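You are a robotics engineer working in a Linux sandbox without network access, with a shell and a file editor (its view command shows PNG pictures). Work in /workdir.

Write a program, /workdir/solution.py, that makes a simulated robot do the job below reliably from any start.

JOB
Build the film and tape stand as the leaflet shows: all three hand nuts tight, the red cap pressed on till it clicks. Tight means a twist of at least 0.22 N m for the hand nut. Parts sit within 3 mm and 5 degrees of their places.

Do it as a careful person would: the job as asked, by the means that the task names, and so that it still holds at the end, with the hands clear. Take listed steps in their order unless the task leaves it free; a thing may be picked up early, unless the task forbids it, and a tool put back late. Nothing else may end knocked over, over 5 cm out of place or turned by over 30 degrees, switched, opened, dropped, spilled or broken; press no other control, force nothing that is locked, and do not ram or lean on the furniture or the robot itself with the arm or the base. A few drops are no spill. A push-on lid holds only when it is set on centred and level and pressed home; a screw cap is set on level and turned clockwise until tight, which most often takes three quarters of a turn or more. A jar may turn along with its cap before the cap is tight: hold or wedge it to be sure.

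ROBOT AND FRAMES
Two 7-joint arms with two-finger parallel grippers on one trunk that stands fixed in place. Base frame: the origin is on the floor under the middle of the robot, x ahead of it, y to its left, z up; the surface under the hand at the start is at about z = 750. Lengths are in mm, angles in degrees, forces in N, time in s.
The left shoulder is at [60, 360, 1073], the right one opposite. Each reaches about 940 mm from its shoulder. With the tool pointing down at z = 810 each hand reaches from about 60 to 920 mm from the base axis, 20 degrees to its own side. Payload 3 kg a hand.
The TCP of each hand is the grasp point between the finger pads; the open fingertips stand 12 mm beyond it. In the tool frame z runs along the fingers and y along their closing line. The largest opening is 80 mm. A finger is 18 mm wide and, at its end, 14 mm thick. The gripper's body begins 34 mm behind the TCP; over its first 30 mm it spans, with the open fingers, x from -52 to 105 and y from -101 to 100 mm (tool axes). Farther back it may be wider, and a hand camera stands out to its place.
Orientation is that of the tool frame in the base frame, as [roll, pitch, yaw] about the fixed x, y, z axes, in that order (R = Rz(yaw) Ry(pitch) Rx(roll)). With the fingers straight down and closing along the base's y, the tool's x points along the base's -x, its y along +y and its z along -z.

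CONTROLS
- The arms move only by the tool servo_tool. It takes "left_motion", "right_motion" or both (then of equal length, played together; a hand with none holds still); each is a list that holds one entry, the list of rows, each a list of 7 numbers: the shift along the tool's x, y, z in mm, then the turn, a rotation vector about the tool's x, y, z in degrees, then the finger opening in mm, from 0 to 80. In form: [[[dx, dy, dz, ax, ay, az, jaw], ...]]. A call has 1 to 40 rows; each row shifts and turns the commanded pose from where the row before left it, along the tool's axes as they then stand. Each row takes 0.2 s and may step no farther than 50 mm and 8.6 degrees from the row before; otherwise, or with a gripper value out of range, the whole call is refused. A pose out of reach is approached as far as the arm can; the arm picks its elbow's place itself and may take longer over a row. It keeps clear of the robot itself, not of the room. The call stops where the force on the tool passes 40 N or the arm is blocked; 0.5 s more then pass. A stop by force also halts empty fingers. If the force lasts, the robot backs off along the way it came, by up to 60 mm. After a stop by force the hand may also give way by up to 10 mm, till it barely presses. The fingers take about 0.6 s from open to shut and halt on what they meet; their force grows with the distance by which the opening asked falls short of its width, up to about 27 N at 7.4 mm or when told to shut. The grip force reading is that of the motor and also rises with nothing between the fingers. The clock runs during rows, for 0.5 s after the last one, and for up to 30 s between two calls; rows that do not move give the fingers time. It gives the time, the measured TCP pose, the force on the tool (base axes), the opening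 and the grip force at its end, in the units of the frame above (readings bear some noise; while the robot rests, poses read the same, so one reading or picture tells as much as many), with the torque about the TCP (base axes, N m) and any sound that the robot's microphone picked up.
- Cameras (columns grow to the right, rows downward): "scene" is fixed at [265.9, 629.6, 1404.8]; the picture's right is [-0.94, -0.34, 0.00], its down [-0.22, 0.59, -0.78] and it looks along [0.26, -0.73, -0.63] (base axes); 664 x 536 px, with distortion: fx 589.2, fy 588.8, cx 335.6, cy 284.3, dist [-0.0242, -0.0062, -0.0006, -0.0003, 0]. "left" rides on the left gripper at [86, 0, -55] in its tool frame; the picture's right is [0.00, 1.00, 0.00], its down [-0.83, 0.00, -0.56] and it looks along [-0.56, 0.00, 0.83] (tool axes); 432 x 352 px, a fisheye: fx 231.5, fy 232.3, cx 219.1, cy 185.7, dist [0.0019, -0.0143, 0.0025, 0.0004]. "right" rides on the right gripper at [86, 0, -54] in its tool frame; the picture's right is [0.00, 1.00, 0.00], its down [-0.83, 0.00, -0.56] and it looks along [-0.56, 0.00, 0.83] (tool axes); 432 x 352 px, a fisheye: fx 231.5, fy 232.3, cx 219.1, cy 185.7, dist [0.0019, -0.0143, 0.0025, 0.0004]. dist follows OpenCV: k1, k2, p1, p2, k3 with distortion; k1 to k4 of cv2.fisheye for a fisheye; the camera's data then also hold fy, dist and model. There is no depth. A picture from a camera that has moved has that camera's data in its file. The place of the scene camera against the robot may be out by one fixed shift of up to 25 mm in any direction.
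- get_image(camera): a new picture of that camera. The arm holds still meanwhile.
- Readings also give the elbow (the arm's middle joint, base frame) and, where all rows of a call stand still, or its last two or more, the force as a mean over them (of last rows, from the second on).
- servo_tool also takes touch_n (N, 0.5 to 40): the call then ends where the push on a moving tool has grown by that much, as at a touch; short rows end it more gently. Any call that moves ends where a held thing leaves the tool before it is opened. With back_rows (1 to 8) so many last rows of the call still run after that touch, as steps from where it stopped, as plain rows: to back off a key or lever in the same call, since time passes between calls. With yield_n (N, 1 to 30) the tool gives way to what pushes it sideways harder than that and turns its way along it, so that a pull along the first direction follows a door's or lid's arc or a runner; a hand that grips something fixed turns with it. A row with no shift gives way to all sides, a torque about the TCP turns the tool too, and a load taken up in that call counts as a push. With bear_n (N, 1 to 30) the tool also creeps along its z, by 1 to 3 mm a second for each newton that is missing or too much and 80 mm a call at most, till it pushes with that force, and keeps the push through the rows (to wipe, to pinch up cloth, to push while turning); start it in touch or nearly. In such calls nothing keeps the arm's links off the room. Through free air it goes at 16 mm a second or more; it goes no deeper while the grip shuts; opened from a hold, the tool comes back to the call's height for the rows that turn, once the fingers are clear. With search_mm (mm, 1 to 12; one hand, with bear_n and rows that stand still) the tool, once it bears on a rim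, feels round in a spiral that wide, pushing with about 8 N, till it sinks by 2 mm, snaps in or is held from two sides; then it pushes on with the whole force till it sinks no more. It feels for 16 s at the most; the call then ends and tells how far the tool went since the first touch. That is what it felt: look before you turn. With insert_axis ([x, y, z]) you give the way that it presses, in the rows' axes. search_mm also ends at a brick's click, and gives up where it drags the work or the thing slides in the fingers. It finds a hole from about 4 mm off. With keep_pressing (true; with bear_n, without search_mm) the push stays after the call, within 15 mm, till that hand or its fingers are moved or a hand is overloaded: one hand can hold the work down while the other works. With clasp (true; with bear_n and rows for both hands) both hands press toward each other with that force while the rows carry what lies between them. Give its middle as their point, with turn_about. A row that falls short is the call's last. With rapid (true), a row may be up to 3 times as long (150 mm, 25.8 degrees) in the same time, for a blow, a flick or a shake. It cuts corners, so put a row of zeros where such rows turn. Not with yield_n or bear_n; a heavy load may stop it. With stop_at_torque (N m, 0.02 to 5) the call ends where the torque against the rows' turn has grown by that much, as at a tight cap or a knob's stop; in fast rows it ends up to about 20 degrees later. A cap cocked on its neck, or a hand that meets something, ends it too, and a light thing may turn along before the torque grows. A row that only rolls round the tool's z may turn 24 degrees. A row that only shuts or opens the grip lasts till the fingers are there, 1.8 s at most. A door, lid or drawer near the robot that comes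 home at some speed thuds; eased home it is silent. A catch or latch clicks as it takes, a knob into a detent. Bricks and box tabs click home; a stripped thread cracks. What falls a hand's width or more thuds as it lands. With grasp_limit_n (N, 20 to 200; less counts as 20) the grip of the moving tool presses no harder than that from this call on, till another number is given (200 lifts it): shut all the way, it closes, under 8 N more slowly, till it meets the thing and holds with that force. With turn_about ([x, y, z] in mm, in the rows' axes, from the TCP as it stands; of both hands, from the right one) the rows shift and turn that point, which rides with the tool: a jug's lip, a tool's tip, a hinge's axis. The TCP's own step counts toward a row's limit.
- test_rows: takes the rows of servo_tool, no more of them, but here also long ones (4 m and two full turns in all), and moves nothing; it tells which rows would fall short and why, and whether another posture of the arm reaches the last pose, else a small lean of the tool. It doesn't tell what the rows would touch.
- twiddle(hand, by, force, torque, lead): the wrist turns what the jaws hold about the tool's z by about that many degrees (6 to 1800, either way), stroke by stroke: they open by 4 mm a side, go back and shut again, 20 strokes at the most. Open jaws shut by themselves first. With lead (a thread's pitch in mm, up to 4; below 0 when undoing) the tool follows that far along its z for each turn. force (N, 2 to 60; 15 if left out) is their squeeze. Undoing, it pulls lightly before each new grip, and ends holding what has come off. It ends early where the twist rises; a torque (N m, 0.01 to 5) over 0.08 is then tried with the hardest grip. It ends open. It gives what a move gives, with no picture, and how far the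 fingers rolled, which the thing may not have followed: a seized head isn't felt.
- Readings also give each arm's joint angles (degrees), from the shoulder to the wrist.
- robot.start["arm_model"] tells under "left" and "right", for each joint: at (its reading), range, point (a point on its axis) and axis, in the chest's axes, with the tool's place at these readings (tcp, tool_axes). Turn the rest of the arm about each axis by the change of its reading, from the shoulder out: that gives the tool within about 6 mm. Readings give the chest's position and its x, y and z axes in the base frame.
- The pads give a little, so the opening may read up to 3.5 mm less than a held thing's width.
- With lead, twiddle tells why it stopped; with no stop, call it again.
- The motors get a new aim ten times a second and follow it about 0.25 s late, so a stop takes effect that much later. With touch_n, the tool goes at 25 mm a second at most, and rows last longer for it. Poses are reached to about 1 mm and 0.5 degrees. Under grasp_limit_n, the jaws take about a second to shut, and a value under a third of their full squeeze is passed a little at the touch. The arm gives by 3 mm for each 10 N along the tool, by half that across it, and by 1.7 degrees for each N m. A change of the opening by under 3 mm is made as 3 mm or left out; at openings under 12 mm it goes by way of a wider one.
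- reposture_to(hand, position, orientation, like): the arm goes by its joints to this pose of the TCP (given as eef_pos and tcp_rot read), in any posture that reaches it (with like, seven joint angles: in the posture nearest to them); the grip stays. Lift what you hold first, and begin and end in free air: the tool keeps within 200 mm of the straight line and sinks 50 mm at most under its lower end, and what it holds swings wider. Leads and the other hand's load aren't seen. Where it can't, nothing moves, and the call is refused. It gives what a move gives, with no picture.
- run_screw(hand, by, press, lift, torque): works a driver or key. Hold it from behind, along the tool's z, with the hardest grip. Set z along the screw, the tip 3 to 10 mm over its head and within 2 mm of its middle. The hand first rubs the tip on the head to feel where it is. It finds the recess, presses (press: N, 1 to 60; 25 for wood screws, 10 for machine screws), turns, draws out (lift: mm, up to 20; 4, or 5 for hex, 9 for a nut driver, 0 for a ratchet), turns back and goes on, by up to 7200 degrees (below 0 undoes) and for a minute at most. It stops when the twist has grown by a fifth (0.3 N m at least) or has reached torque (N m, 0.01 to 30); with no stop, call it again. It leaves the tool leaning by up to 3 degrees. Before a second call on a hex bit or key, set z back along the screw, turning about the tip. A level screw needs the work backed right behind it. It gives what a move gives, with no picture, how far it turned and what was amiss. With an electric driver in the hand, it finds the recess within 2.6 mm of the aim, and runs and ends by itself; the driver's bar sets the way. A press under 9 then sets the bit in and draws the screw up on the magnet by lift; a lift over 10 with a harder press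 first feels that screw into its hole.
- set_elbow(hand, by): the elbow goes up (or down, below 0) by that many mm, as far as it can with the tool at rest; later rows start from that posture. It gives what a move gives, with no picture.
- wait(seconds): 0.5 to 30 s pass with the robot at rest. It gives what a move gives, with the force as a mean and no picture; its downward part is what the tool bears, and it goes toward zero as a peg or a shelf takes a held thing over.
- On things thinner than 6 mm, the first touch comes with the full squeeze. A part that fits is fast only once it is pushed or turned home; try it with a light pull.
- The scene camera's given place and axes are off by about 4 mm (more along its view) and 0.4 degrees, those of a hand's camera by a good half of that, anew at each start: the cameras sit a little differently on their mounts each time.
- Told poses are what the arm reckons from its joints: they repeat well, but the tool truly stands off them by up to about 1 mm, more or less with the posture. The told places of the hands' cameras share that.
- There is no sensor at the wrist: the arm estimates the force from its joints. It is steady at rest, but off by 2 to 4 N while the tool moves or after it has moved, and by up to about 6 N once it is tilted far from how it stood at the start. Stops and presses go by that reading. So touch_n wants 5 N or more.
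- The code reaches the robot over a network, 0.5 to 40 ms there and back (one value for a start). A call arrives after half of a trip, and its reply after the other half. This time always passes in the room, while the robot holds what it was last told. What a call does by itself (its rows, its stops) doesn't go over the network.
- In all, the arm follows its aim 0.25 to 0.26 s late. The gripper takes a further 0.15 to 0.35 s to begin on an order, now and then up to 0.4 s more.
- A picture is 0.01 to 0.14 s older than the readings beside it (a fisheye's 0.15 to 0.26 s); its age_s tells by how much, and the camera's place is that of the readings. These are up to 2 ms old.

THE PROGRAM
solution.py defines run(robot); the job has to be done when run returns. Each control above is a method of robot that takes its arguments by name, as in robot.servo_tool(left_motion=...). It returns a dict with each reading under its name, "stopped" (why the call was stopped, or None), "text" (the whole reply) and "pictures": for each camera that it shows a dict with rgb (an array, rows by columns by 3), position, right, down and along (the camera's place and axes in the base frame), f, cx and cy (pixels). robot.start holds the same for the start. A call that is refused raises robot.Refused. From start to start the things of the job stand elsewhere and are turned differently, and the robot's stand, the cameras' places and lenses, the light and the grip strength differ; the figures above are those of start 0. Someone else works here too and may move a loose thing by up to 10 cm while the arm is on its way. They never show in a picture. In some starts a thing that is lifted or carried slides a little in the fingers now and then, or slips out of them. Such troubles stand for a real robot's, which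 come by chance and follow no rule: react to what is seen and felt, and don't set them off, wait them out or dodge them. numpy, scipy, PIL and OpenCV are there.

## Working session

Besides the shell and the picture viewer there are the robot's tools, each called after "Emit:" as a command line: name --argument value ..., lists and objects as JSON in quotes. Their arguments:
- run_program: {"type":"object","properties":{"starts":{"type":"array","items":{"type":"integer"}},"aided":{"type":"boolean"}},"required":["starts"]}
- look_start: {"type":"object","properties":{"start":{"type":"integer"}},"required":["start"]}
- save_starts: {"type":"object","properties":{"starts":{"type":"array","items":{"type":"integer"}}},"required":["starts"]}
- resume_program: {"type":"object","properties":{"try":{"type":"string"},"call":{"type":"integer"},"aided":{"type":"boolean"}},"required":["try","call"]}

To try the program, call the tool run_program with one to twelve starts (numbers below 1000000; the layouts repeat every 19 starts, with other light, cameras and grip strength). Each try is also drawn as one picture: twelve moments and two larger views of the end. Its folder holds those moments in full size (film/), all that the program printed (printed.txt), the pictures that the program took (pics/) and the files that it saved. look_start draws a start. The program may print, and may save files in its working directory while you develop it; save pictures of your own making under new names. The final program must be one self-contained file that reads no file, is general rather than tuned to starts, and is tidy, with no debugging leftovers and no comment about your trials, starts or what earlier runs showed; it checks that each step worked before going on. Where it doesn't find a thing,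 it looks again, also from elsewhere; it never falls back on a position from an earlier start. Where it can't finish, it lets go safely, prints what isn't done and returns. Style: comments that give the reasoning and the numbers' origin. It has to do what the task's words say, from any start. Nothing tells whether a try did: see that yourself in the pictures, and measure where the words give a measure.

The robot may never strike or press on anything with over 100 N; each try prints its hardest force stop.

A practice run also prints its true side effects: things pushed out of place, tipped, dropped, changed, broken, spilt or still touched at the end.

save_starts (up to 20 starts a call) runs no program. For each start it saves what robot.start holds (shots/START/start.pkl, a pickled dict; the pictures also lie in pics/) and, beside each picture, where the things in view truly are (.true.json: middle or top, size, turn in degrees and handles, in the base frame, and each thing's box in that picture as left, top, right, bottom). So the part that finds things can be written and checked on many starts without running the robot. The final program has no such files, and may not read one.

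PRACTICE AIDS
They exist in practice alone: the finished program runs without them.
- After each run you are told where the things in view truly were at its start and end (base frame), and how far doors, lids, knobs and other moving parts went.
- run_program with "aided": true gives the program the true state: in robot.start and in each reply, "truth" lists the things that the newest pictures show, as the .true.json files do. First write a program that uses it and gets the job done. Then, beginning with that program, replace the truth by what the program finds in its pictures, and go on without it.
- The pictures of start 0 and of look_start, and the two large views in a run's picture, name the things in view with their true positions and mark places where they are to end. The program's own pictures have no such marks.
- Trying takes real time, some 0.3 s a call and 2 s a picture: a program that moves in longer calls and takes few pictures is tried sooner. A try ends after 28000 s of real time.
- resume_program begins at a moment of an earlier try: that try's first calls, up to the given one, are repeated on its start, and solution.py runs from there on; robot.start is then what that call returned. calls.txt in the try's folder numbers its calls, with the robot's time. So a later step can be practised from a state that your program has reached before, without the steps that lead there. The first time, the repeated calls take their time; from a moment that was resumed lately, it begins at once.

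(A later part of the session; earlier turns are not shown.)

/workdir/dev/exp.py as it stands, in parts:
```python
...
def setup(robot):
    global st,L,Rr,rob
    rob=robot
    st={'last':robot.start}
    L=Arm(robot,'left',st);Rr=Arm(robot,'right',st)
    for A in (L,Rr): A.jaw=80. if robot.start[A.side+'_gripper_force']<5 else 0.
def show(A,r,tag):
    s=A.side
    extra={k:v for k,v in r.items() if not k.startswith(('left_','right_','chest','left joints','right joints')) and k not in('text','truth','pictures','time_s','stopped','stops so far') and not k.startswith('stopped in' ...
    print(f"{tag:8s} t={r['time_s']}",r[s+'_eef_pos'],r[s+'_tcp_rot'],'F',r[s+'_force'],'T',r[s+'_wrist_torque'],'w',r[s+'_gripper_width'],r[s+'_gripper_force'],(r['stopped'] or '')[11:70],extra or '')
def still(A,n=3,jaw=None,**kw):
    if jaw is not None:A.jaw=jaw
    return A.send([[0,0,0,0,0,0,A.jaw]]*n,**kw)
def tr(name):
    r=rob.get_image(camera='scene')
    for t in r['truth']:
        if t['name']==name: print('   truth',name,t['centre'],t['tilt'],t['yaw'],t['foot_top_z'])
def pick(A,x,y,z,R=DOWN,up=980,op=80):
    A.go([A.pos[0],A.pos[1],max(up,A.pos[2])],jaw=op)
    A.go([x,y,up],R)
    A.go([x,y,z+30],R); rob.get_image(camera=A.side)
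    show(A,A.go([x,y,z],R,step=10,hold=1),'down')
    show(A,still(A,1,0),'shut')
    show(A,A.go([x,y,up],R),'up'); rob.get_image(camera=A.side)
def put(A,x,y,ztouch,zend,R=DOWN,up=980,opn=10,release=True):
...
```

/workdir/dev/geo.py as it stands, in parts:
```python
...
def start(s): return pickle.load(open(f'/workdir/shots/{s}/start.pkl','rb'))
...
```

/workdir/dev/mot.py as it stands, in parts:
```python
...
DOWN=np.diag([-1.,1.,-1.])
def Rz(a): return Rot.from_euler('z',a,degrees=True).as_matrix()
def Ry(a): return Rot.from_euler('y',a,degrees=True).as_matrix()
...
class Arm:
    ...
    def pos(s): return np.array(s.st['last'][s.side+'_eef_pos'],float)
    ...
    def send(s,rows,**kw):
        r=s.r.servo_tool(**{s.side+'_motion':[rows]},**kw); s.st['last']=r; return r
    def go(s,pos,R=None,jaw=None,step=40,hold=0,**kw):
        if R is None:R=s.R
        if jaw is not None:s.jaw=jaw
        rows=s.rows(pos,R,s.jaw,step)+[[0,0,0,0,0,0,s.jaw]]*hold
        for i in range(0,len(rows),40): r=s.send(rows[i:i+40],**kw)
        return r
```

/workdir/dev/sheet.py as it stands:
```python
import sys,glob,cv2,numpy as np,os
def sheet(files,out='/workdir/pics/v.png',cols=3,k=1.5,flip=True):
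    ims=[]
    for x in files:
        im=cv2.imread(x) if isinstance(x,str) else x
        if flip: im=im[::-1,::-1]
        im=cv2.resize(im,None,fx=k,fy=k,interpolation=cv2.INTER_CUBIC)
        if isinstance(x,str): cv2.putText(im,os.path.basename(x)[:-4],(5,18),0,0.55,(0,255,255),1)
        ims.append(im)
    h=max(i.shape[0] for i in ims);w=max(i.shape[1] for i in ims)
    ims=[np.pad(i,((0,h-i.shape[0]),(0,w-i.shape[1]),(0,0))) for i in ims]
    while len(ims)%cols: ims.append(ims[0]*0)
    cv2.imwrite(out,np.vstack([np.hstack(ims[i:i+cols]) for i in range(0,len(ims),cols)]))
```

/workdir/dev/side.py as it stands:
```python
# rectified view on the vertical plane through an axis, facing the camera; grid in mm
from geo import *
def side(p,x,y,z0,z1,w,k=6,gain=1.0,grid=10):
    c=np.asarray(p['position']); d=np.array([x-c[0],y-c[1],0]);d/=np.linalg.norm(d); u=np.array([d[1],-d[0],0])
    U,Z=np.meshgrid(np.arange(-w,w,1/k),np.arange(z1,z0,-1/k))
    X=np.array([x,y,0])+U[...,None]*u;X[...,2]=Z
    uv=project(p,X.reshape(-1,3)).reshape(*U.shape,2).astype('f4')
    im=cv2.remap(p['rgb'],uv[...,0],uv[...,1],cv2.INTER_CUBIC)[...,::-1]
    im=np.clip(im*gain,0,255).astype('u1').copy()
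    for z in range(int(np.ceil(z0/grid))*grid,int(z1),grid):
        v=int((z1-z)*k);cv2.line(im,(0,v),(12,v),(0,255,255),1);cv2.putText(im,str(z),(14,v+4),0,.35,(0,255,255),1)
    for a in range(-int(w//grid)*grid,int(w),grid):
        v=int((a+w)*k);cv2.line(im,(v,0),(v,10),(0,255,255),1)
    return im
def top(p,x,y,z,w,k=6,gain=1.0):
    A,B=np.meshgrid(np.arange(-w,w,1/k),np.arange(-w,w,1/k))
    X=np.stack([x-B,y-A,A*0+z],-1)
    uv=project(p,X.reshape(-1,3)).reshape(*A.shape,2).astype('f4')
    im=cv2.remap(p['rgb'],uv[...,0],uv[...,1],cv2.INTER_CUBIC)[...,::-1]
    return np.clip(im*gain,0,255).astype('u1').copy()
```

```bash
cd /workdir; cut -c1-215 runs/009_start9/printed.txt | head -52 | grep -v '^\(over\)'; python3 -c "
import sys; sys.path.insert(0,'dev')
from sheet import *
f=[x for x in sorted(glob.glob('runs/009_start9/pics/*right.png')) if '/000' not in x]
print(len(f))
sheet(f[:24],'pics/v.png',cols=6,k=0.75)
"
```

```text
down     t=206.8 [519.0, -334.5, 831.9] [173.8, 2.6, -179.9] F [1.5, -3.0, 0.8] T [0.01, -0.03, 0.13] w 49.9 0.1 row 5 (right hand): the force on the tool passed its limit  
shut     t=208.6 [518.7, -336.0, 832.7] [175.5, 2.2, 179.9] F [1.2, -1.1, 0.3] T [0.0, 0.11, 0.25] w 0.0 16.7  
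up       t=209.9 [513.3, -334.9, 979.6] [-179.9, 0.0, 180.0] F [-0.2, -2.0, -0.3] T [0.21, -0.11, 0.14] w 0.0 16.2  
lower    t=217.2 [522.7, 25.5, 863.1] [-179.9, -0.4, 90.0] F [1.3, -2.2, 1.6] T [0.12, -0.02, -0.04] w 0.0 16.5 row 5 (right hand): the force on the tool changed by as muc 
search   t=234.3 [520.4, 28.4, 863.1] [179.9, -0.1, 89.5] F [0.5, -2.8, 8.5] T [0.2, -0.09, 0.16] w 0.0 16.3  {'the right tool went since the first touch': [-2.4, 2.8, 0.0]}
lower    t=235.4 [520.5, 28.0, 863.2] [180.0, 0.0, 89.0] F [1.6, -1.8, 2.5] T [0.14, -0.07, 0.1] w 0.0 16.1 row 3 (right hand): the force on the tool changed by as muc 
search   t=252.5 [519.7, 31.0, 863.3] [179.9, -0.3, 85.5] F [2.8, 1.9, 7.1] T [-0.05, 0.05, 0.07] w 0.0 16.8  {'the right tool went since the first touch': [-1.1, 3.1, 0.0]}
lower    t=253.5 [518.5, 30.5, 863.3] [179.9, -0.2, 85.9] F [0.8, 0.0, 1.4] T [0.28, 0.08, 0.1] w 0.0 16.0 row 2 (right hand): the force on the tool changed by as muc 
search   t=267.7 [509.5, 26.1, 863.0] [179.7, 0.0, 81.6] F [6.0, -10.0, 9.4] T [0.12, -0.21, 0.07] w 0.0 16.9  {'the right tool went since the first touch': [-8.9, -4.2, -0.1]}
lower    t=268.6 [509.4, 26.1, 863.0] [179.9, 0.0, 81.9] F [2.5, -2.1, 1.7] T [0.17, 0.09, 0.16] w 0.0 16.4 row 2 (right hand): the force on the tool changed by as muc 
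search   t=277.8 [498.2, 28.3, 829.4] [176.7, 0.1, 80.6] F [-0.1, -2.7, 1.7] T [0.3, -0.16, 0.18] w 0.0 16.8 row 3 (right hand): it sank and bears again, or is held fro {'the right tool went since the first touch': 
open     t=279.4 [495.3, 29.3, 830.0] [176.4, 0.1, 80.7] F [-7.0, -1.8, 2.5] T [0.31, -0.31, 0.16] w 8.0 0.0  
away     t=280.7 [498.5, 28.4, 989.5] [-179.7, -0.3, 89.9] F [0.9, 0.2, -2.0] T [0.03, -0.02, -0.01] w 9.9 0.1  
   truth cover disc [513.0, -335.0, 765.0] 0 -90.0 [756.0, 775.0]
   truth cover disc [513.0, -459.0, 765.0] 0 -90.0 [756.0, 775.0]
down     t=288.1 [512.7, -459.4, 772.7] [-179.9, 0.3, -180.0] F [1.4, -2.5, 1.2] T [0.17, 0.05, 0.08] w 49.9 0.0  
shut     t=289.7 [512.4, -458.9, 772.6] [-179.9, 0.3, -180.0] F [1.1, -2.2, 0.8] T [0.13, 0.04, -0.05] w 21.4 21.0  
up       t=291.4 [513.7, -458.7, 990.7] [-180.0, -0.1, 180.0] F [2.6, -1.6, -0.3] T [0.13, -0.01, -0.01] w 21.4 21.4  
lower    t=298.6 [523.2, -86.4, 848.2] [179.9, -0.2, 90.1] F [1.3, -1.7, 2.4] T [0.04, -0.16, 0.26] w 21.4 21.0 row 8 (right hand): the force on the tool changed by as muc 
search   t=302.1 [523.4, -87.0, 834.9] [179.9, -0.3, 90.0] F [0.9, 0.0, 0.9] T [0.08, 0.04, 0.22] w 21.4 20.9 row 3 (right hand): it sank and bears again, or is held fro {'the right tool went since the first touch':
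lower    t=302.9 [523.4, -86.9, 834.9] [179.9, -0.3, 90.1] F [0.2, -0.5, 4.0] T [0.07, 0.07, 0.22] w 21.4 20.7  
open     t=304.4 [523.4, -87.3, 834.0] [179.9, -0.3, 90.0] F [0.6, -0.6, 0.3] T [0.1, 0.08, 0.17] w 31.5 0.2  
away     t=305.8 [523.4, -85.7, 989.4] [179.9, 0.1, 90.1] F [0.7, -3.2, 1.3] T [0.38, -0.23, 0.17] w 31.5 0.0  
   truth cover disc [513.0, -335.0, 765.0] 0 -90.0 [756.0, 775.0]
   truth cover disc [524.0, -87.0, 828.0] 0 -180.0 [819.0, 838.0]
down     t=313.1 [713.3, -389.8, 852.2] [180.0, 0.1, -179.8] F [1.9, -3.1, 1.7] T [0.31, -0.18, 0.2] w 50.6 0.0  
shut     t=314.9 [713.3, -389.9, 852.1] [180.0, 0.1, -179.8] F [1.9, -3.2, 1.6] T [0.3, -0.16, 0.2] w 21.4 21.2  
up       t=316.7 [713.8, -390.2, 1051.0] [-180.0, 0.1, 179.7] F [2.4, -1.5, 0.5] T [0.04, -0.05, 0.14] w 21.4 20.9  
lower    t=327.4 [483.7, -167.7, 862.9] [179.7, 0.0, 180.0] F [4.0, -0.3, 3.0] T [0.3, -0.02, 0.2] w 21.4 21.2  
open     t=329.4 [483.8, -167.7, 862.7] [179.7, -0.1, 180.0] F [1.3, -2.4, 2.5] T [0.32, -0.04, 0.21] w 31.5 0.1  
away     t=331.0 [483.1, -166.8, 1050.0] [-180.0, -0.2, -180.0] F [1.4, -2.1, 0.6] T [0.1, -0.02, 0.0] w 31.5 0.1  
   truth film guide [484.0, -167.0, 816.0] 0 -90.0 [766.0, 866.0]
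down     t=338.0 [703.2, -93.0, 787.4] [-180.0, 0.2, 179.9] F [2.1, -1.9, 0.9] T [0.14, 0.01, 0.17] w 50.6 0.0  
shut     t=340.6 [703.6, -93.2, 787.4] [179.8, 0.0, 179.9] F [2.0, -0.8, 3.1] T [0.02, 0.04, 0.15] w 20.2 21.1  
up       t=342.3 [702.2, -92.1, 998.7] [179.8, -0.1, 180.0] F [0.9, -3.0, 2.5] T [0.21, 0.1, 0.13] w 20.2 20.7  
lower    t=350.3 [537.7, -217.4, 896.3] [179.8, -0.1, 180.0] F [0.1, -2.9, 2.3] T [0.27, -0.02, 0.17] w 20.2 20.8 row 17 (right hand): the force on the tool changed by as mu 
open     t=351.7 [536.6, -217.8, 895.9] [179.8, -0.1, 180.0] F [0.4, -1.9, 1.7] T [0.14, 0.01, 0.13] w 30.1 0.1  
away     t=353.1 [536.5, -218.0, 1000.6] [-179.7, 0.3, 180.0] F [0.9, -3.0, -1.1] T [0.46, -0.26, 0.21] w 30.1 0.1  
   truth film cone [537.0, -218.0, 881.0] 0 158.0 [865.0, 898.0]
down     t=358.9 [702.5, -195.7, 769.2] [179.7, 0.3, -179.9] F [1.6, -1.6, 1.3] T [0.03, 0.0, 0.17] w 50.1 0.0  
shut     t=360.4 [702.4, -195.7, 769.2] [179.7, 0.3, -179.9] F [1.5, -1.6, 1.3] T [0.03, 0.0, 0.18] w 0.0 16.3  
up       t=362.1 [703.8, -194.5, 980.1] [-179.9, -0.1, -179.9] F [1.1, -2.5, 0.6] T [0.36, -0.15, 0.14] w 0.0 16.6  
lower    t=366.7 [537.8, -217.5, 937.6] [-179.9, -0.1, 180.0] F [2.0, -1.7, 2.2] T [0.1, 0.02, 0.04] w 0.0 16.5 row 4 (right hand): the force on the tool changed by as muc 
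search   t=383.6 [536.9, -214.7, 937.5] [180.0, 0.0, 179.0] F [-1.4, -5.6, 10.7] T [0.11, 0.16, 0.12] w 0.0 16.4  {'the right tool went since the first touch': [-0.9, 2.7, 0.0]}
lower    t=384.5 [537.5, -214.5, 937.5] [-179.9, -0.1, 179.9] F [0.1, -1.9, 2.3] T [0.16, -0.08, 0.12] w 0.0 16.4 row 2 (right hand): the force on the tool changed by as muc 
search   t=400.9 [533.3, -205.6, 937.6] [-179.6, -0.3, 177.9] F [-6.9, -6.0, 10.7] T [-0.19, 0.0, 0.05] w 0.0 16.7  {'the right tool went since the first touch': [-4.1, 8.8, 0.0]}
lower    t=401.8 [534.7, -205.1, 937.6] [-179.6, -0.1, 178.0] F [0.6, -1.0, 2.3] T [0.13, -0.1, 0.21] w 0.0 16.3 row 2 (right hand): the force on the tool changed by as muc 
23
```

View /workdir/pics/v.png

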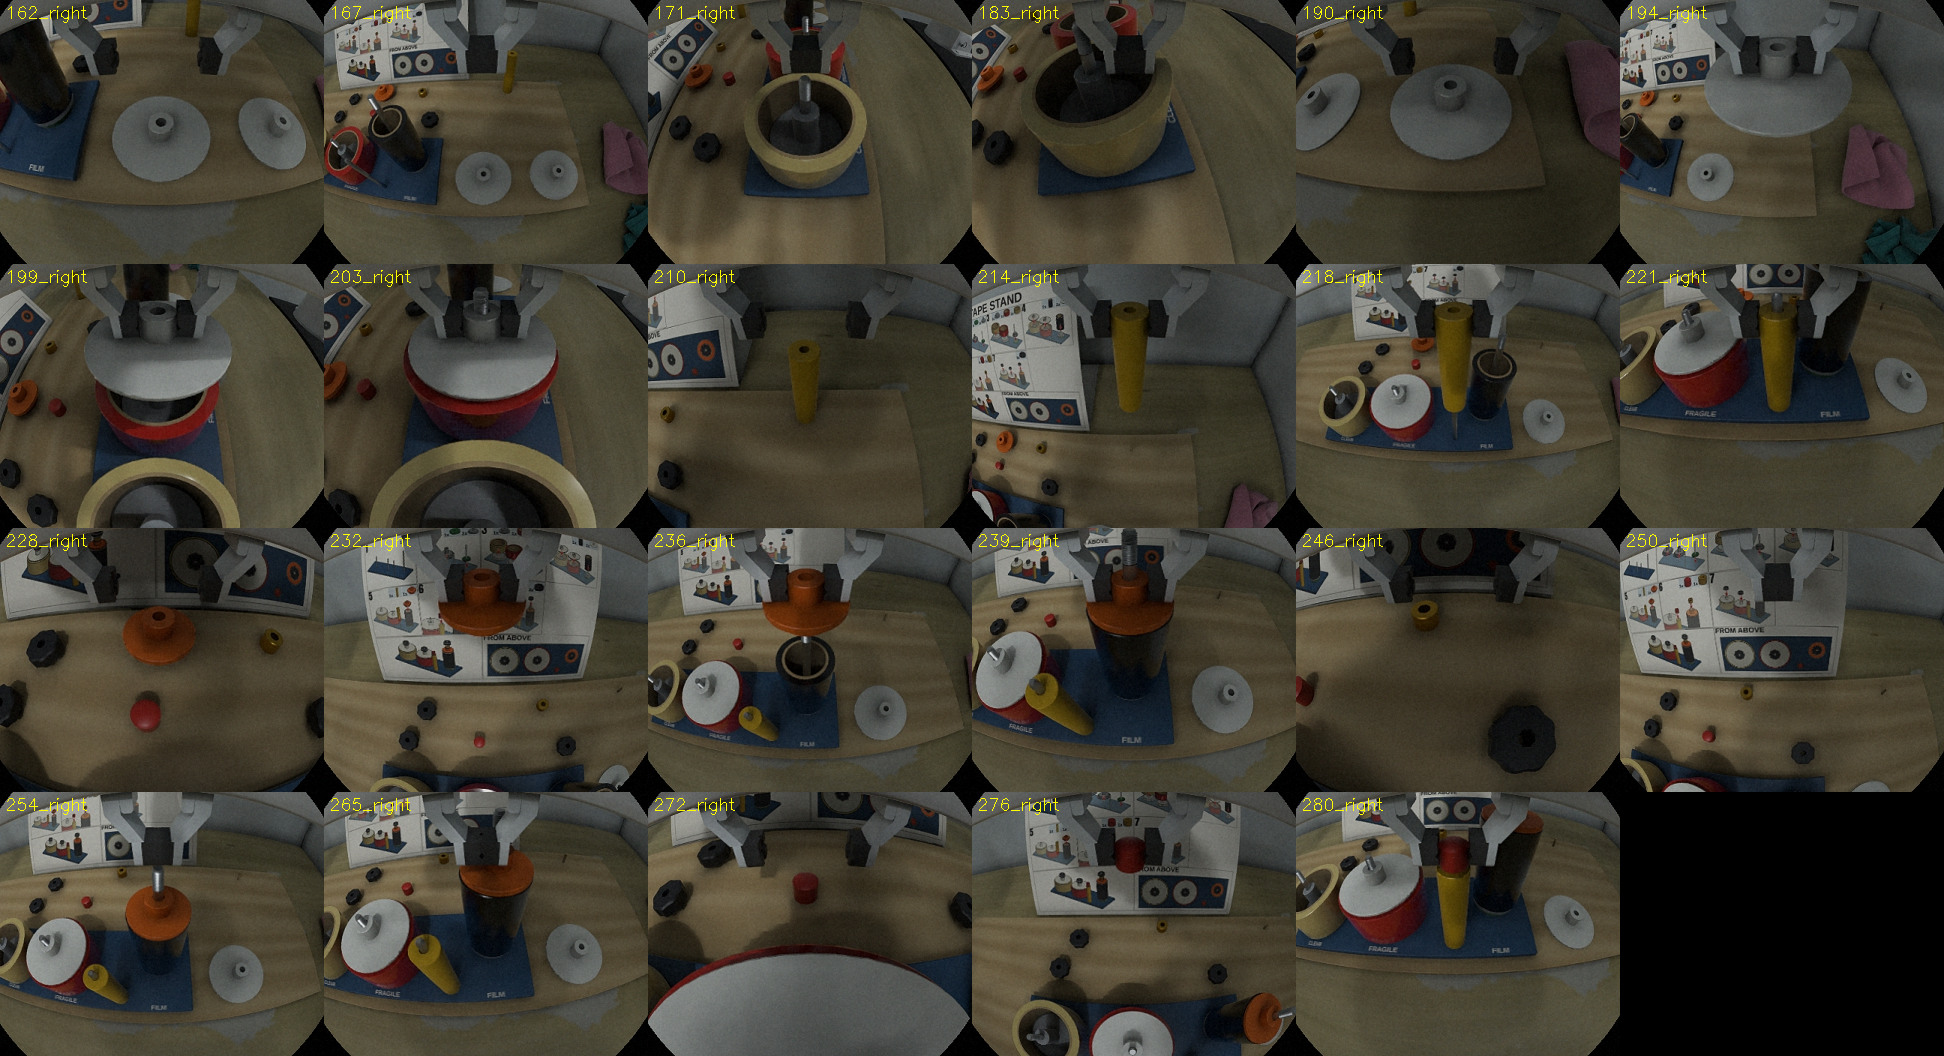

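```bash
cd /workdir; tail -2 runs/009_start9/calls.txt; cat dev/mot.py dev/exp.py > solution.py; cat >> solution.py <<'E'
def run(robot):
    setup(robot)
    p=Rr.pos
    for f in (10,18,26):
        show(Rr,still(Rr,5,bear_n=f),'press%d'%f)
    show(Rr,still(Rr,3,30),'open'); robot.get_image(camera='right')
    Rr.go([p[0],p[1],980]); tr('pin cap')
    pick(Rr,722,-142,769.5,op=50)
    put(Rr,538.5,-217.5,925.5+13.5,910); tr('brass spacer')
    pick(Rr,694,7,771,op=56)
    x,y=538.5,-217.5
    Rr.go([x,y,980]);Rr.go([x,y,946],hold=1)
    show(Rr,Rr.go([x,y,925],step=2,touch_n=6),'touch'); robot.get_image(camera='right')
    show(Rr,still(Rr,3,bear_n=6,search_mm=3),'search'); tr('hand nut')
E
```

```text
244 435.6 s servo_tool
245 435.7 s get_image
```

Emit:
resume_program --try "009_start9" --call 244 --aided true

```text
start 9: the program ran to its end; ended at 484 s after 38 calls; force stops 3, the hardest at 68 N; side effects: stand nut1 is still touched; picture: runs/010_start9/film.png
truly, at the start (base frame, mm): tape hub middle [523.0, 150.0, 782.0], turned -90.0 degrees; clear tape roll middle [723.0, 293.0, 780.0], turned 40.0 degrees; cover disc middle [513.0, -335.0, 765.0], turned -90.0 degrees; tape hub middle [489.0, 328.0, 782.0], turned 45.0 degrees; red tape roll middle [668.0, 146.0, 780.0], turned -90.0 degrees; cover disc middle [513.0, -459.0, 765.0], turned -90.0 degrees; brake pad middle [710.0, -315.0, 760.0], turned -90.0 degrees; film seat middle [813.0, -439.0, 760.0], turned -156.0 degrees; black film roll middle [652.0, -500.0, 806.0], turned 13.0 degrees; film cone middle [703.0, -93.0, 772.0], turned 159.0 degrees; brass spacer middle [703.0, -196.0, 763.0], turned -94.0 degrees; film guide middle [713.0, -390.0, 806.0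], turned -90.0 degrees; pin cap middle [643.0, -85.0, 764.0], turned -103.0 degrees; hand nut middle [637.0, 34.0, 764.0], turned 61.0 degrees; hand nut middle [694.0, 7.0, 764.0], turned 71.0 degrees; hand nut middle [623.0, -230.0, 764.0], turned 19.0 degrees
truly, at the end (base frame, mm): tape hub middle [525.0, 26.0, 792.0], turned -90.0 degrees; clear tape roll middle [526.0, 26.0, 793.0], turned 40.0 degrees; cover disc middle [513.0, -335.0, 765.0], turned -90.0 degrees; tape hub middle [525.0, -86.0, 792.0], turned 43.0 degrees; red tape roll middle [526.0, -86.0, 793.0], turned -91.0 degrees; cover disc middle [524.0, -86.0, 828.0], turned -180.0 degrees; brake pad middle [539.0, -217.0, 770.0], turned -147.0 degrees; film seat middle [539.0, -217.0, 784.0], turned -157.0 degrees; black film roll middle [539.0, -218.0, 829.0], turned 14.0 degrees; film cone middle [538.0, -218.0, 881.0], turned 159.0 degrees; brass spacer middle [538.0, -217.0, 905.0], turned -94.0 degrees; film guide middle [484.0, -167.0, 816.0], turned -90.0 degrees; pin cap middle [484.0, -167.0, 875.0], turned -104.0 degrees; hand nut middle [637.0, 34.0, 764.0], turned 61.0 degrees; hand nut middle [538.0, -217.0, 928.0], turned 67.0 degrees; hand nut middle [623.0, -230.0, 764.0], turned 19.0 degrees
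press10  t=437.2 [484.0, -167.2, 883.8] [-180.0, 0.2, 180.0] F [-0.2, -2.1, 9.2] T [0.12, 0.01, 0.18] w 17.1 20.6  
press18  t=438.7 [483.9, -167.3, 882.6] [-180.0, 0.3, 179.9] F [-0.1, -2.0, 17.3] T [0.11, 0.07, 0.16] w 17.0 21.2  
press26  t=440.2 [484.3, -167.2, 878.0] [-180.0, 0.3, -180.0] F [-2.7, -3.4, 25.5] T [0.04, 0.14, 0.1] w 17.3 21.5  {'heard': 'snap'}
open     t=442.0 [484.3, -167.3, 878.0] [-179.9, 0.3, -179.9] F [3.0, -1.6, 2.2] T [0.09, 0.17, 0.11] w 30.1 0.1  
   truth pin cap [484.0, -167.0, 875.0] 0 -104.0 [866.0, 883.0]
down     t=451.3 [722.4, -143.2, 768.1] [180.0, 0.0, 180.0] F [2.5, -0.3, 2.1] T [-0.09, 0.11, 0.05] w 50.1 0.1  
shut     t=452.7 [722.4, -143.2, 768.1] [180.0, 0.0, 180.0] F [2.5, -0.4, 1.9] T [-0.08, 0.11, 0.05] w 19.5 21.5  
up       t=454.4 [721.2, -141.4, 980.6] [180.0, 0.0, 180.0] F [1.0, -2.1, -0.1] T [0.14, -0.04, 0.15] w 19.5 21.3  
over     t=459.1 [537.9, -217.1, 943.9] [180.0, 0.0, 180.0] F [1.7, -1.3, 1.1] T [0.08, 0.02, 0.0] w 19.5 20.8  
lower    t=461.5 [538.5, -217.7, 909.8] [180.0, 0.0, 180.0] F [0.2, -1.8, 2.2] T [0.13, -0.11, 0.3] w 19.5 21.1  
open     t=462.9 [538.5, -217.7, 909.8] [180.0, 0.0, 180.0] F [0.1, -1.9, 2.5] T [0.12, -0.1, 0.3] w 29.4 0.1  
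away     t=463.9 [538.4, -217.3, 980.1] [-179.9, 0.3, 180.0] F [0.5, -1.6, 0.1] T [0.17, -0.09, 0.08] w 29.4 0.0  
   truth brass spacer [538.0, -217.0, 905.0] 0 -94.0 [898.0, 912.0]
down     t=470.3 [694.2, 7.2, 771.8] [-179.8, 0.0, 179.9] F [-0.3, -1.7, 2.9] T [0.25, -0.23, 0.35] w 56.5 0.1  
shut     t=472.2 [694.2, 7.2, 771.8] [-179.8, 0.0, 179.9] F [-0.2, -1.7, 2.8] T [0.24, -0.23, 0.35] w 31.0 21.4  
up       t=473.9 [693.9, 6.2, 979.5] [180.0, 0.1, 180.0] F [0.9, -0.8, 0.7] T [-0.04, -0.01, 0.05] w 31.0 21.1  
touch    t=478.9 [537.9, -217.2, 935.4] [180.0, 0.2, 180.0] F [0.7, -2.5, 1.6] T [0.24, 0.08, 0.28] w 31.0 20.9 row 7 (right hand): the force on the tool changed by as muc 
search   t=483.7 [537.9, -217.2, 935.3] [179.9, 0.3, 179.5] F [0.3, -1.7, 3.6] T [0.22, 0.02, 0.24] w 31.0 20.8 row 3 (right hand): it sank and bears again, or is held fro {'the right tool went since the first touch': [-0.1, 0.0, 0.0]}
   truth hand nut [637.0, 34.0, 764.0] 0 61.0 [756.0, 773.0]
   truth hand nut [538.0, -217.0, 928.0] 0 67.0 [919.0, 936.0]
   truth hand nut [623.0, -230.0, 764.0] 0 19.0 [756.0, 773.0]
```

```bash
cd /workdir; tail -2 runs/010_start9/calls.txt; cat dev/mot.py dev/exp.py > solution.py; cat >> solution.py <<'E'
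def tw(A,**kw):
    r=rob.twiddle(hand=A.side,**kw); st['last']=r; show(A,r,'twid'); print('     ',r[A.side+'_joint angles'], r['stopped']); return r
def nut():
    r=rob.get_image(camera='right')
    print('   truth',[(t['centre'],t['yaw'],t['tilt']) for t in r['truth'] if t['name']=='hand nut' and t['centre'][2]>800])
def run(robot):
    setup(robot)
    for by in (60,180,360):
        tw(Rr,by=by,force=20,lead=1.25,torque=0.3); nut()
    for i in range(2):
        tw(Rr,by=900,force=20,lead=1.25,torque=0.3); nut()
    tr('hand nut')
E
```

```text
281 483.7 s servo_tool
282 483.8 s get_image
```

Emit:
resume_program --try "010_start9" --call 281 --aided true

```text
start 9: the program ran to its end; ended at 655 s after 11 calls; force stops 0; side effects: none; picture: runs/011_start9/film.png
truly, at the start (base frame, mm): tape hub middle [523.0, 150.0, 782.0], turned -90.0 degrees; clear tape roll middle [723.0, 293.0, 780.0], turned 40.0 degrees; cover disc middle [513.0, -335.0, 765.0], turned -90.0 degrees; tape hub middle [489.0, 328.0, 782.0], turned 45.0 degrees; red tape roll middle [668.0, 146.0, 780.0], turned -90.0 degrees; cover disc middle [513.0, -459.0, 765.0], turned -90.0 degrees; brake pad middle [710.0, -315.0, 760.0], turned -90.0 degrees; film seat middle [813.0, -439.0, 760.0], turned -156.0 degrees; black film roll middle [652.0, -500.0, 806.0], turned 13.0 degrees; film cone middle [703.0, -93.0, 772.0], turned 159.0 degrees; brass spacer middle [703.0, -196.0, 763.0], turned -94.0 degrees; film guide middle [713.0, -390.0, 806.0], turned -90.0 degrees; pin cap middle [643.0, -85.0, 764.0], turned -103.0 degrees; hand nut middle [637.0, 34.0, 764.0], turned 61.0 degrees; hand nut middle [694.0, 7.0, 764.0], turned 71.0 degrees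; hand nut middle [623.0, -230.0, 764.0], turned 19.0 degrees
truly, at the end (base frame, mm): tape hub middle [525.0, 26.0, 792.0], turned -90.0 degrees; clear tape roll middle [526.0, 26.0, 793.0], turned 40.0 degrees; cover disc middle [513.0, -335.0, 765.0], turned -90.0 degrees; red tape roll middle [526.0, -86.0, 793.0], turned -91.0 degrees; cover disc middle [524.0, -86.0, 828.0], turned -180.0 degrees; brake pad middle [539.0, -217.0, 770.0], turned -147.0 degrees; film seat middle [539.0, -217.0, 784.0], turned -157.0 degrees; black film roll middle [539.0, -218.0, 829.0], turned 14.0 degrees; film cone middle [538.0, -218.0, 881.0], turned 159.0 degrees; brass spacer middle [538.0, -217.0, 905.0], turned -94.0 degrees; film guide middle [484.0, -167.0, 816.0], turned -90.0 degrees; pin cap middle [484.0, -167.0, 875.0], turned -104.0 degrees; hand nut middle [638.0, 34.0, 764.0], turned 61.0 degrees; hand nut middle [538.0, -218.0, 920.0], turned 48.0 degrees; hand nut middle [623.0, -230.0, 764.0], turned 19.0 degrees; stand base middle [525.0, -89.0, 841.0], turned -90.0 degrees
twid     t=489.8 [538.1, -217.7, 935.2] [179.5, 0.0, 119.5] F [1.5, -2.3, -0.6] T [0.21, 0.06, 0.21] w 48.0 0.1  {'fingers rolled': 60.0, 'strokes': 1}
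      [76.7, 6.5, -59.9, 136.9, 8.9, 39.7, 70.6] None
   truth [([538.0, -217.0, 928.0], 7.0, 0)]
twid     t=507.0 [537.6, -217.3, 934.9] [179.6, 0.1, 119.4] F [1.7, -1.8, 0.6] T [0.05, -0.08, 0.3] w 48.0 0.0  {'fingers rolled': 180.0, 'strokes': 2}
      [57.1, 4.2, -40.3, 137.0, 4.2, 39.4, 74.2] None
   truth [([538.0, -217.0, 927.0], -173.0, 0)]
twid     t=535.4 [538.1, -217.7, 933.6] [179.9, 0.1, 119.4] F [0.6, -0.1, -0.7] T [0.02, 0.04, 0.22] w 48.0 0.0  {'fingers rolled': 360.0, 'strokes': 3}
      [36.7, 3.7, -20.0, 136.9, 1.9, 39.5, 75.8] None
   truth [([538.0, -218.0, 926.0], -173.0, 0)]
twid     t=596.7 [538.0, -217.7, 930.1] [-179.4, 0.7, 119.4] F [2.1, -1.4, -0.1] T [0.14, 0.13, 0.18] w 48.0 0.0  {'fingers rolled': 900.0, 'strokes': 6}
      [17.8, 4.1, -1.0, 136.5, -1.2, 39.8, 78.2] None
   truth [([538.0, -218.0, 923.0], 7.0, 0)]
twid     t=655.2 [537.8, -217.1, 927.9] [-178.7, -0.3, -154.5] F [0.5, -0.8, 0.2] T [-0.05, -0.24, 0.09] w 48.2 0.2 t the wrist rose to the torque asked for {'fingers rolled': 680.0, 'strokes': 6}
      [10.0, 4.3, 6.9, 136.8, -2.9, 39.1, -6.4] the twist at the wrist rose to the torque asked for
   truth [([538.0, -218.0, 920.0], 48.0, 0)]
   truth hand nut [638.0, 34.0, 764.0] 0 61.0 [756.0, 773.0]
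   truth hand nut [538.0, -218.0, 920.0] 0 48.0 [912.0, 929.0]
   truth hand nut [623.0, -230.0, 764.0] 0 19.0 [756.0, 773.0]
```

```bash
cd /workdir; tail -3 runs/011_start9/calls.txt; cat dev/mot.py dev/exp.py > solution.py; cat >> solution.py <<'E'
def nut():
    r=rob.get_image(camera='right')
    return [(t['yaw']) for t in r['truth'] if (t['name']=='hand nut' and t['centre'][2]>800) or t['name'] in('stand base','brass spacer')]
def run(robot):
    setup(robot);A=Rr
    A.jaw=48
    def roll(a,n,**kw):
        r=A.send([[0,0,0,0,0,a,A.jaw]]*n,**kw)
        print('roll',a*n,r['right_tcp_rot'][2],'Tz',r['right_wrist_torque'][2],'w',r['right_gripper_width'],r.get('heard',''),(r['stopped'] or '')[20:90],nut())
    roll(-5,2);roll(-5,2);roll(5,2);roll(5,2)
    still(A,1,0)
    for i in range(14): roll(2,2)
    for i in range(12): roll(-2,3)
E
```

```text
290 655.2 s twiddle
291 655.2 s get_image
292 655.2 s get_image
```

Emit:
resume_program --try "011_start9" --call 290 --aided true

```text
start 9: the program ran to its end; ended at 688 s after 61 calls; force stops 0; side effects: stand nut1 is still touched; picture: runs/012_start9/film.png
truly, at the start (base frame, mm): tape hub middle [523.0, 150.0, 782.0], turned -90.0 degrees; clear tape roll middle [723.0, 293.0, 780.0], turned 40.0 degrees; cover disc middle [513.0, -335.0, 765.0], turned -90.0 degrees; tape hub middle [489.0, 328.0, 782.0], turned 45.0 degrees; red tape roll middle [668.0, 146.0, 780.0], turned -90.0 degrees; cover disc middle [513.0, -459.0, 765.0], turned -90.0 degrees; brake pad middle [710.0, -315.0, 760.0], turned -90.0 degrees; film seat middle [813.0, -439.0, 760.0], turned -156.0 degrees; black film roll middle [652.0, -500.0, 806.0], turned 13.0 degrees; film cone middle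 [703.0, -93.0, 772.0], turned 159.0 degrees; brass spacer middle [703.0, -196.0, 763.0], turned -94.0 degrees; film guide middle [713.0, -390.0, 806.0], turned -90.0 degrees; pin cap middle [643.0, -85.0, 764.0], turned -103.0 degrees; hand nut middle [637.0, 34.0, 764.0], turned 61.0 degrees; hand nut middle [694.0, 7.0, 764.0], turned 71.0 degrees; hand nut middle [623.0, -230.0, 764.0], turned 19.0 degrees
truly, at the end (base frame, mm): tape hub middle [525.0, 26.0, 792.0], turned -90.0 degrees; clear tape roll middle [526.0, 26.0, 793.0], turned 40.0 degrees; cover disc middle [513.0, -335.0, 765.0], turned -90.0 degrees; red tape roll middle [526.0, -86.0, 793.0], turned -91.0 degrees; cover disc middle [524.0, -86.0, 828.0], turned -180.0 degrees; brake pad middle [539.0, -217.0, 770.0], turned -147.0 degrees; film seat middle [539.0, -217.0, 784.0], turned -157.0 degrees; black film roll middle [539.0, -218.0, 829.0], turned 14.0 degrees; film cone middle [538.0, -218.0, 881.0], turned 159.0 degrees; brass spacer middle [538.0, -217.0, 905.0], turned -94.0 degrees; film guide middle [484.0, -167.0, 816.0], turned -90.0 degrees; pin cap middle [484.0, -167.0, 875.0], turned -104.0 degrees; hand nut middle [637.0, 34.0, 764.0], turned 61.0 degrees; hand nut middle [538.0, -218.0, 920.0], turned 108.0 degrees; hand nut middle [623.0, -230.0, 764.0], turned 19.0 degrees; stand base middle [524.0, -90.0, 841.0], turned -90.0 degrees
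roll -10 -144.5 Tz 0.2 w 48.2   [-94.0, 48.0, -90.0]
roll -10 -134.6 Tz 0.21 w 48.2   [-94.0, 48.0, -90.0]
roll 10 -144.5 Tz 0.17 w 48.2   [-94.0, 48.0, -90.0]
roll 10 -154.5 Tz 0.12 w 48.2   [-94.0, 48.0, -90.0]
roll 4 -157.7 Tz 0.51 w 31.0   [-94.0, 46.0, -90.0]
roll 4 -161.6 Tz 0.67 w 31.0   [-94.0, 42.0, -90.0]
roll 4 -165.8 Tz 0.58 w 31.7   [-94.0, 40.0, -90.0]
roll 4 -169.8 Tz 0.36 w 32.3   [-94.0, 40.0, -90.0]
roll 4 -173.7 Tz 0.25 w 32.8   [-94.0, 40.0, -90.0]
roll 4 -178.0 Tz 0.27 w 33.3   [-94.0, 40.0, -90.0]
roll 4 178.3 Tz 0.29 w 33.3   [-94.0, 40.0, -90.0]
roll 4 174.1 Tz 0.29 w 33.4   [-94.0, 40.0, -90.0]
roll 4 169.8 Tz 0.31 w 33.3   [-94.0, 40.0, -90.0]
roll 4 165.9 Tz 0.25 w 33.0   [-94.0, 40.0, -90.0]
roll 4 161.6 Tz 0.2 w 32.5   [-94.0, 40.0, -90.0]
roll 4 157.4 Tz 0.06 w 31.8   [-94.0, 40.0, -90.0]
roll 4 153.7 Tz 0.06 w 31.0   [-94.0, 40.0, -90.0]
roll 4 150.3 Tz 0.56 w 31.2   [-94.0, 40.0, -90.0]
roll -6 154.9 Tz -0.21 w 31.0   [-94.0, 41.0, -90.0]
roll -6 161.2 Tz -0.16 w 31.0   [-94.0, 47.0, -90.0]
roll -6 167.2 Tz -0.13 w 31.0   [-94.0, 53.0, -90.0]
roll -6 173.2 Tz -0.07 w 31.0   [-94.0, 59.0, -90.0]
roll -6 179.5 Tz -0.05 w 31.0   [-94.0, 66.0, -90.0]
roll -6 -174.3 Tz -0.02 w 31.0   [-94.0, 72.0, -90.0]
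roll -6 -168.6 Tz 0.07 w 31.0   [-94.0, 78.0, -90.0]
roll -6 -162.3 Tz 0.12 w 31.0   [-94.0, 84.0, -90.0]
roll -6 -156.6 Tz 0.34 w 31.0   [-94.0, 90.0, -90.0]
roll -6 -150.4 Tz 0.12 w 31.0   [-94.0, 96.0, -90.0]
roll -6 -144.4 Tz 0.21 w 31.0   [-94.0, 102.0, -90.0]
roll -6 -138.4 Tz 0.16 w 31.0   [-94.0, 108.0, -90.0]
```

```bash
cd /workdir
cat dev/mot.py > solution.py; cat >> solution.py <<'E'
import pickle
def run(robot):
    st={'last':robot.start}
    L=Arm(robot,'left',st);Rr=Arm(robot,'right',st)
    T=robot.start['truth']
    g=[t for t in T if t['name']=='film guide'][0]['centre']
    b=np.array([g[0]-190,g[1]+301,0.])
    out={'start':robot.start['pictures'],'truth':T,'b':b,'views':[]}
    def shot(A,tag,pos,yaw,pitch):
        A.go(pos,Rz(yaw)@Ry(-pitch)@DOWN,hold=2)
        s=st['last']
        r=robot.get_image(camera=A.side)
        out['views'].append(dict(tag=tag,side=A.side,pic=r['pictures'][A.side],pos=A.pos,R=A.R,jaw=s[A.side+'_gripper_width'],truth=r['truth']))
    park={'left':[430,430,1060],'right':[430,-520,1060]}
    Rr.go(park['right'],DOWN)
    for A,sg in ((L,1),(Rr,-1)):
        for yaw,pitch,back in ((0,0,100),(-70,-10,45),(-140,-20,0),(-70,10,150),(0,-15,20),(60,0,100)):
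            d=np.array([np.cos(np.radians(yaw*sg)),np.sin(np.radians(yaw*sg)),0])
            shot(A,'cal',b-back*d+[0,0,985],yaw*sg,pitch)
        for dy in (120,340):
            shot(A,'survey',b+[110,sg*dy,1010],0,-10)
        shot(A,'survey',b+[-20,sg*340,1010],0,-5)
        names=['tape hub','clear tape roll','red tape roll','hand nut','pin cap'] if sg>0 else ['cover disc','brake pad','film seat','black film roll','film cone','brass spacer','film guide']
        done=set()
        for t in T:
            if t['name'] in names and t['name'] not in done:
                c=t['centre']
                if np.hypot(c[0]-60,c[1]-sg*360)>770: continue
                done.add(t['name'])
                near=abs(c[0]-b[0]-15)<130 and abs(c[1]-b[1]+128)<130
                shot(A,t['name'],[c[0],c[1],960],0,0)
                if not near: shot(A,t['name'],[c[0],c[1],max(870,t['foot_top_z'][1]+40)],0,0)
                A.go([c[0],c[1],960])
        A.go([A.pos[0],A.pos[1],1000]);A.go(park[A.side],DOWN)
    pickle.dump(out,open('data.pkl','wb'))
E
```

```text
(no output)
```

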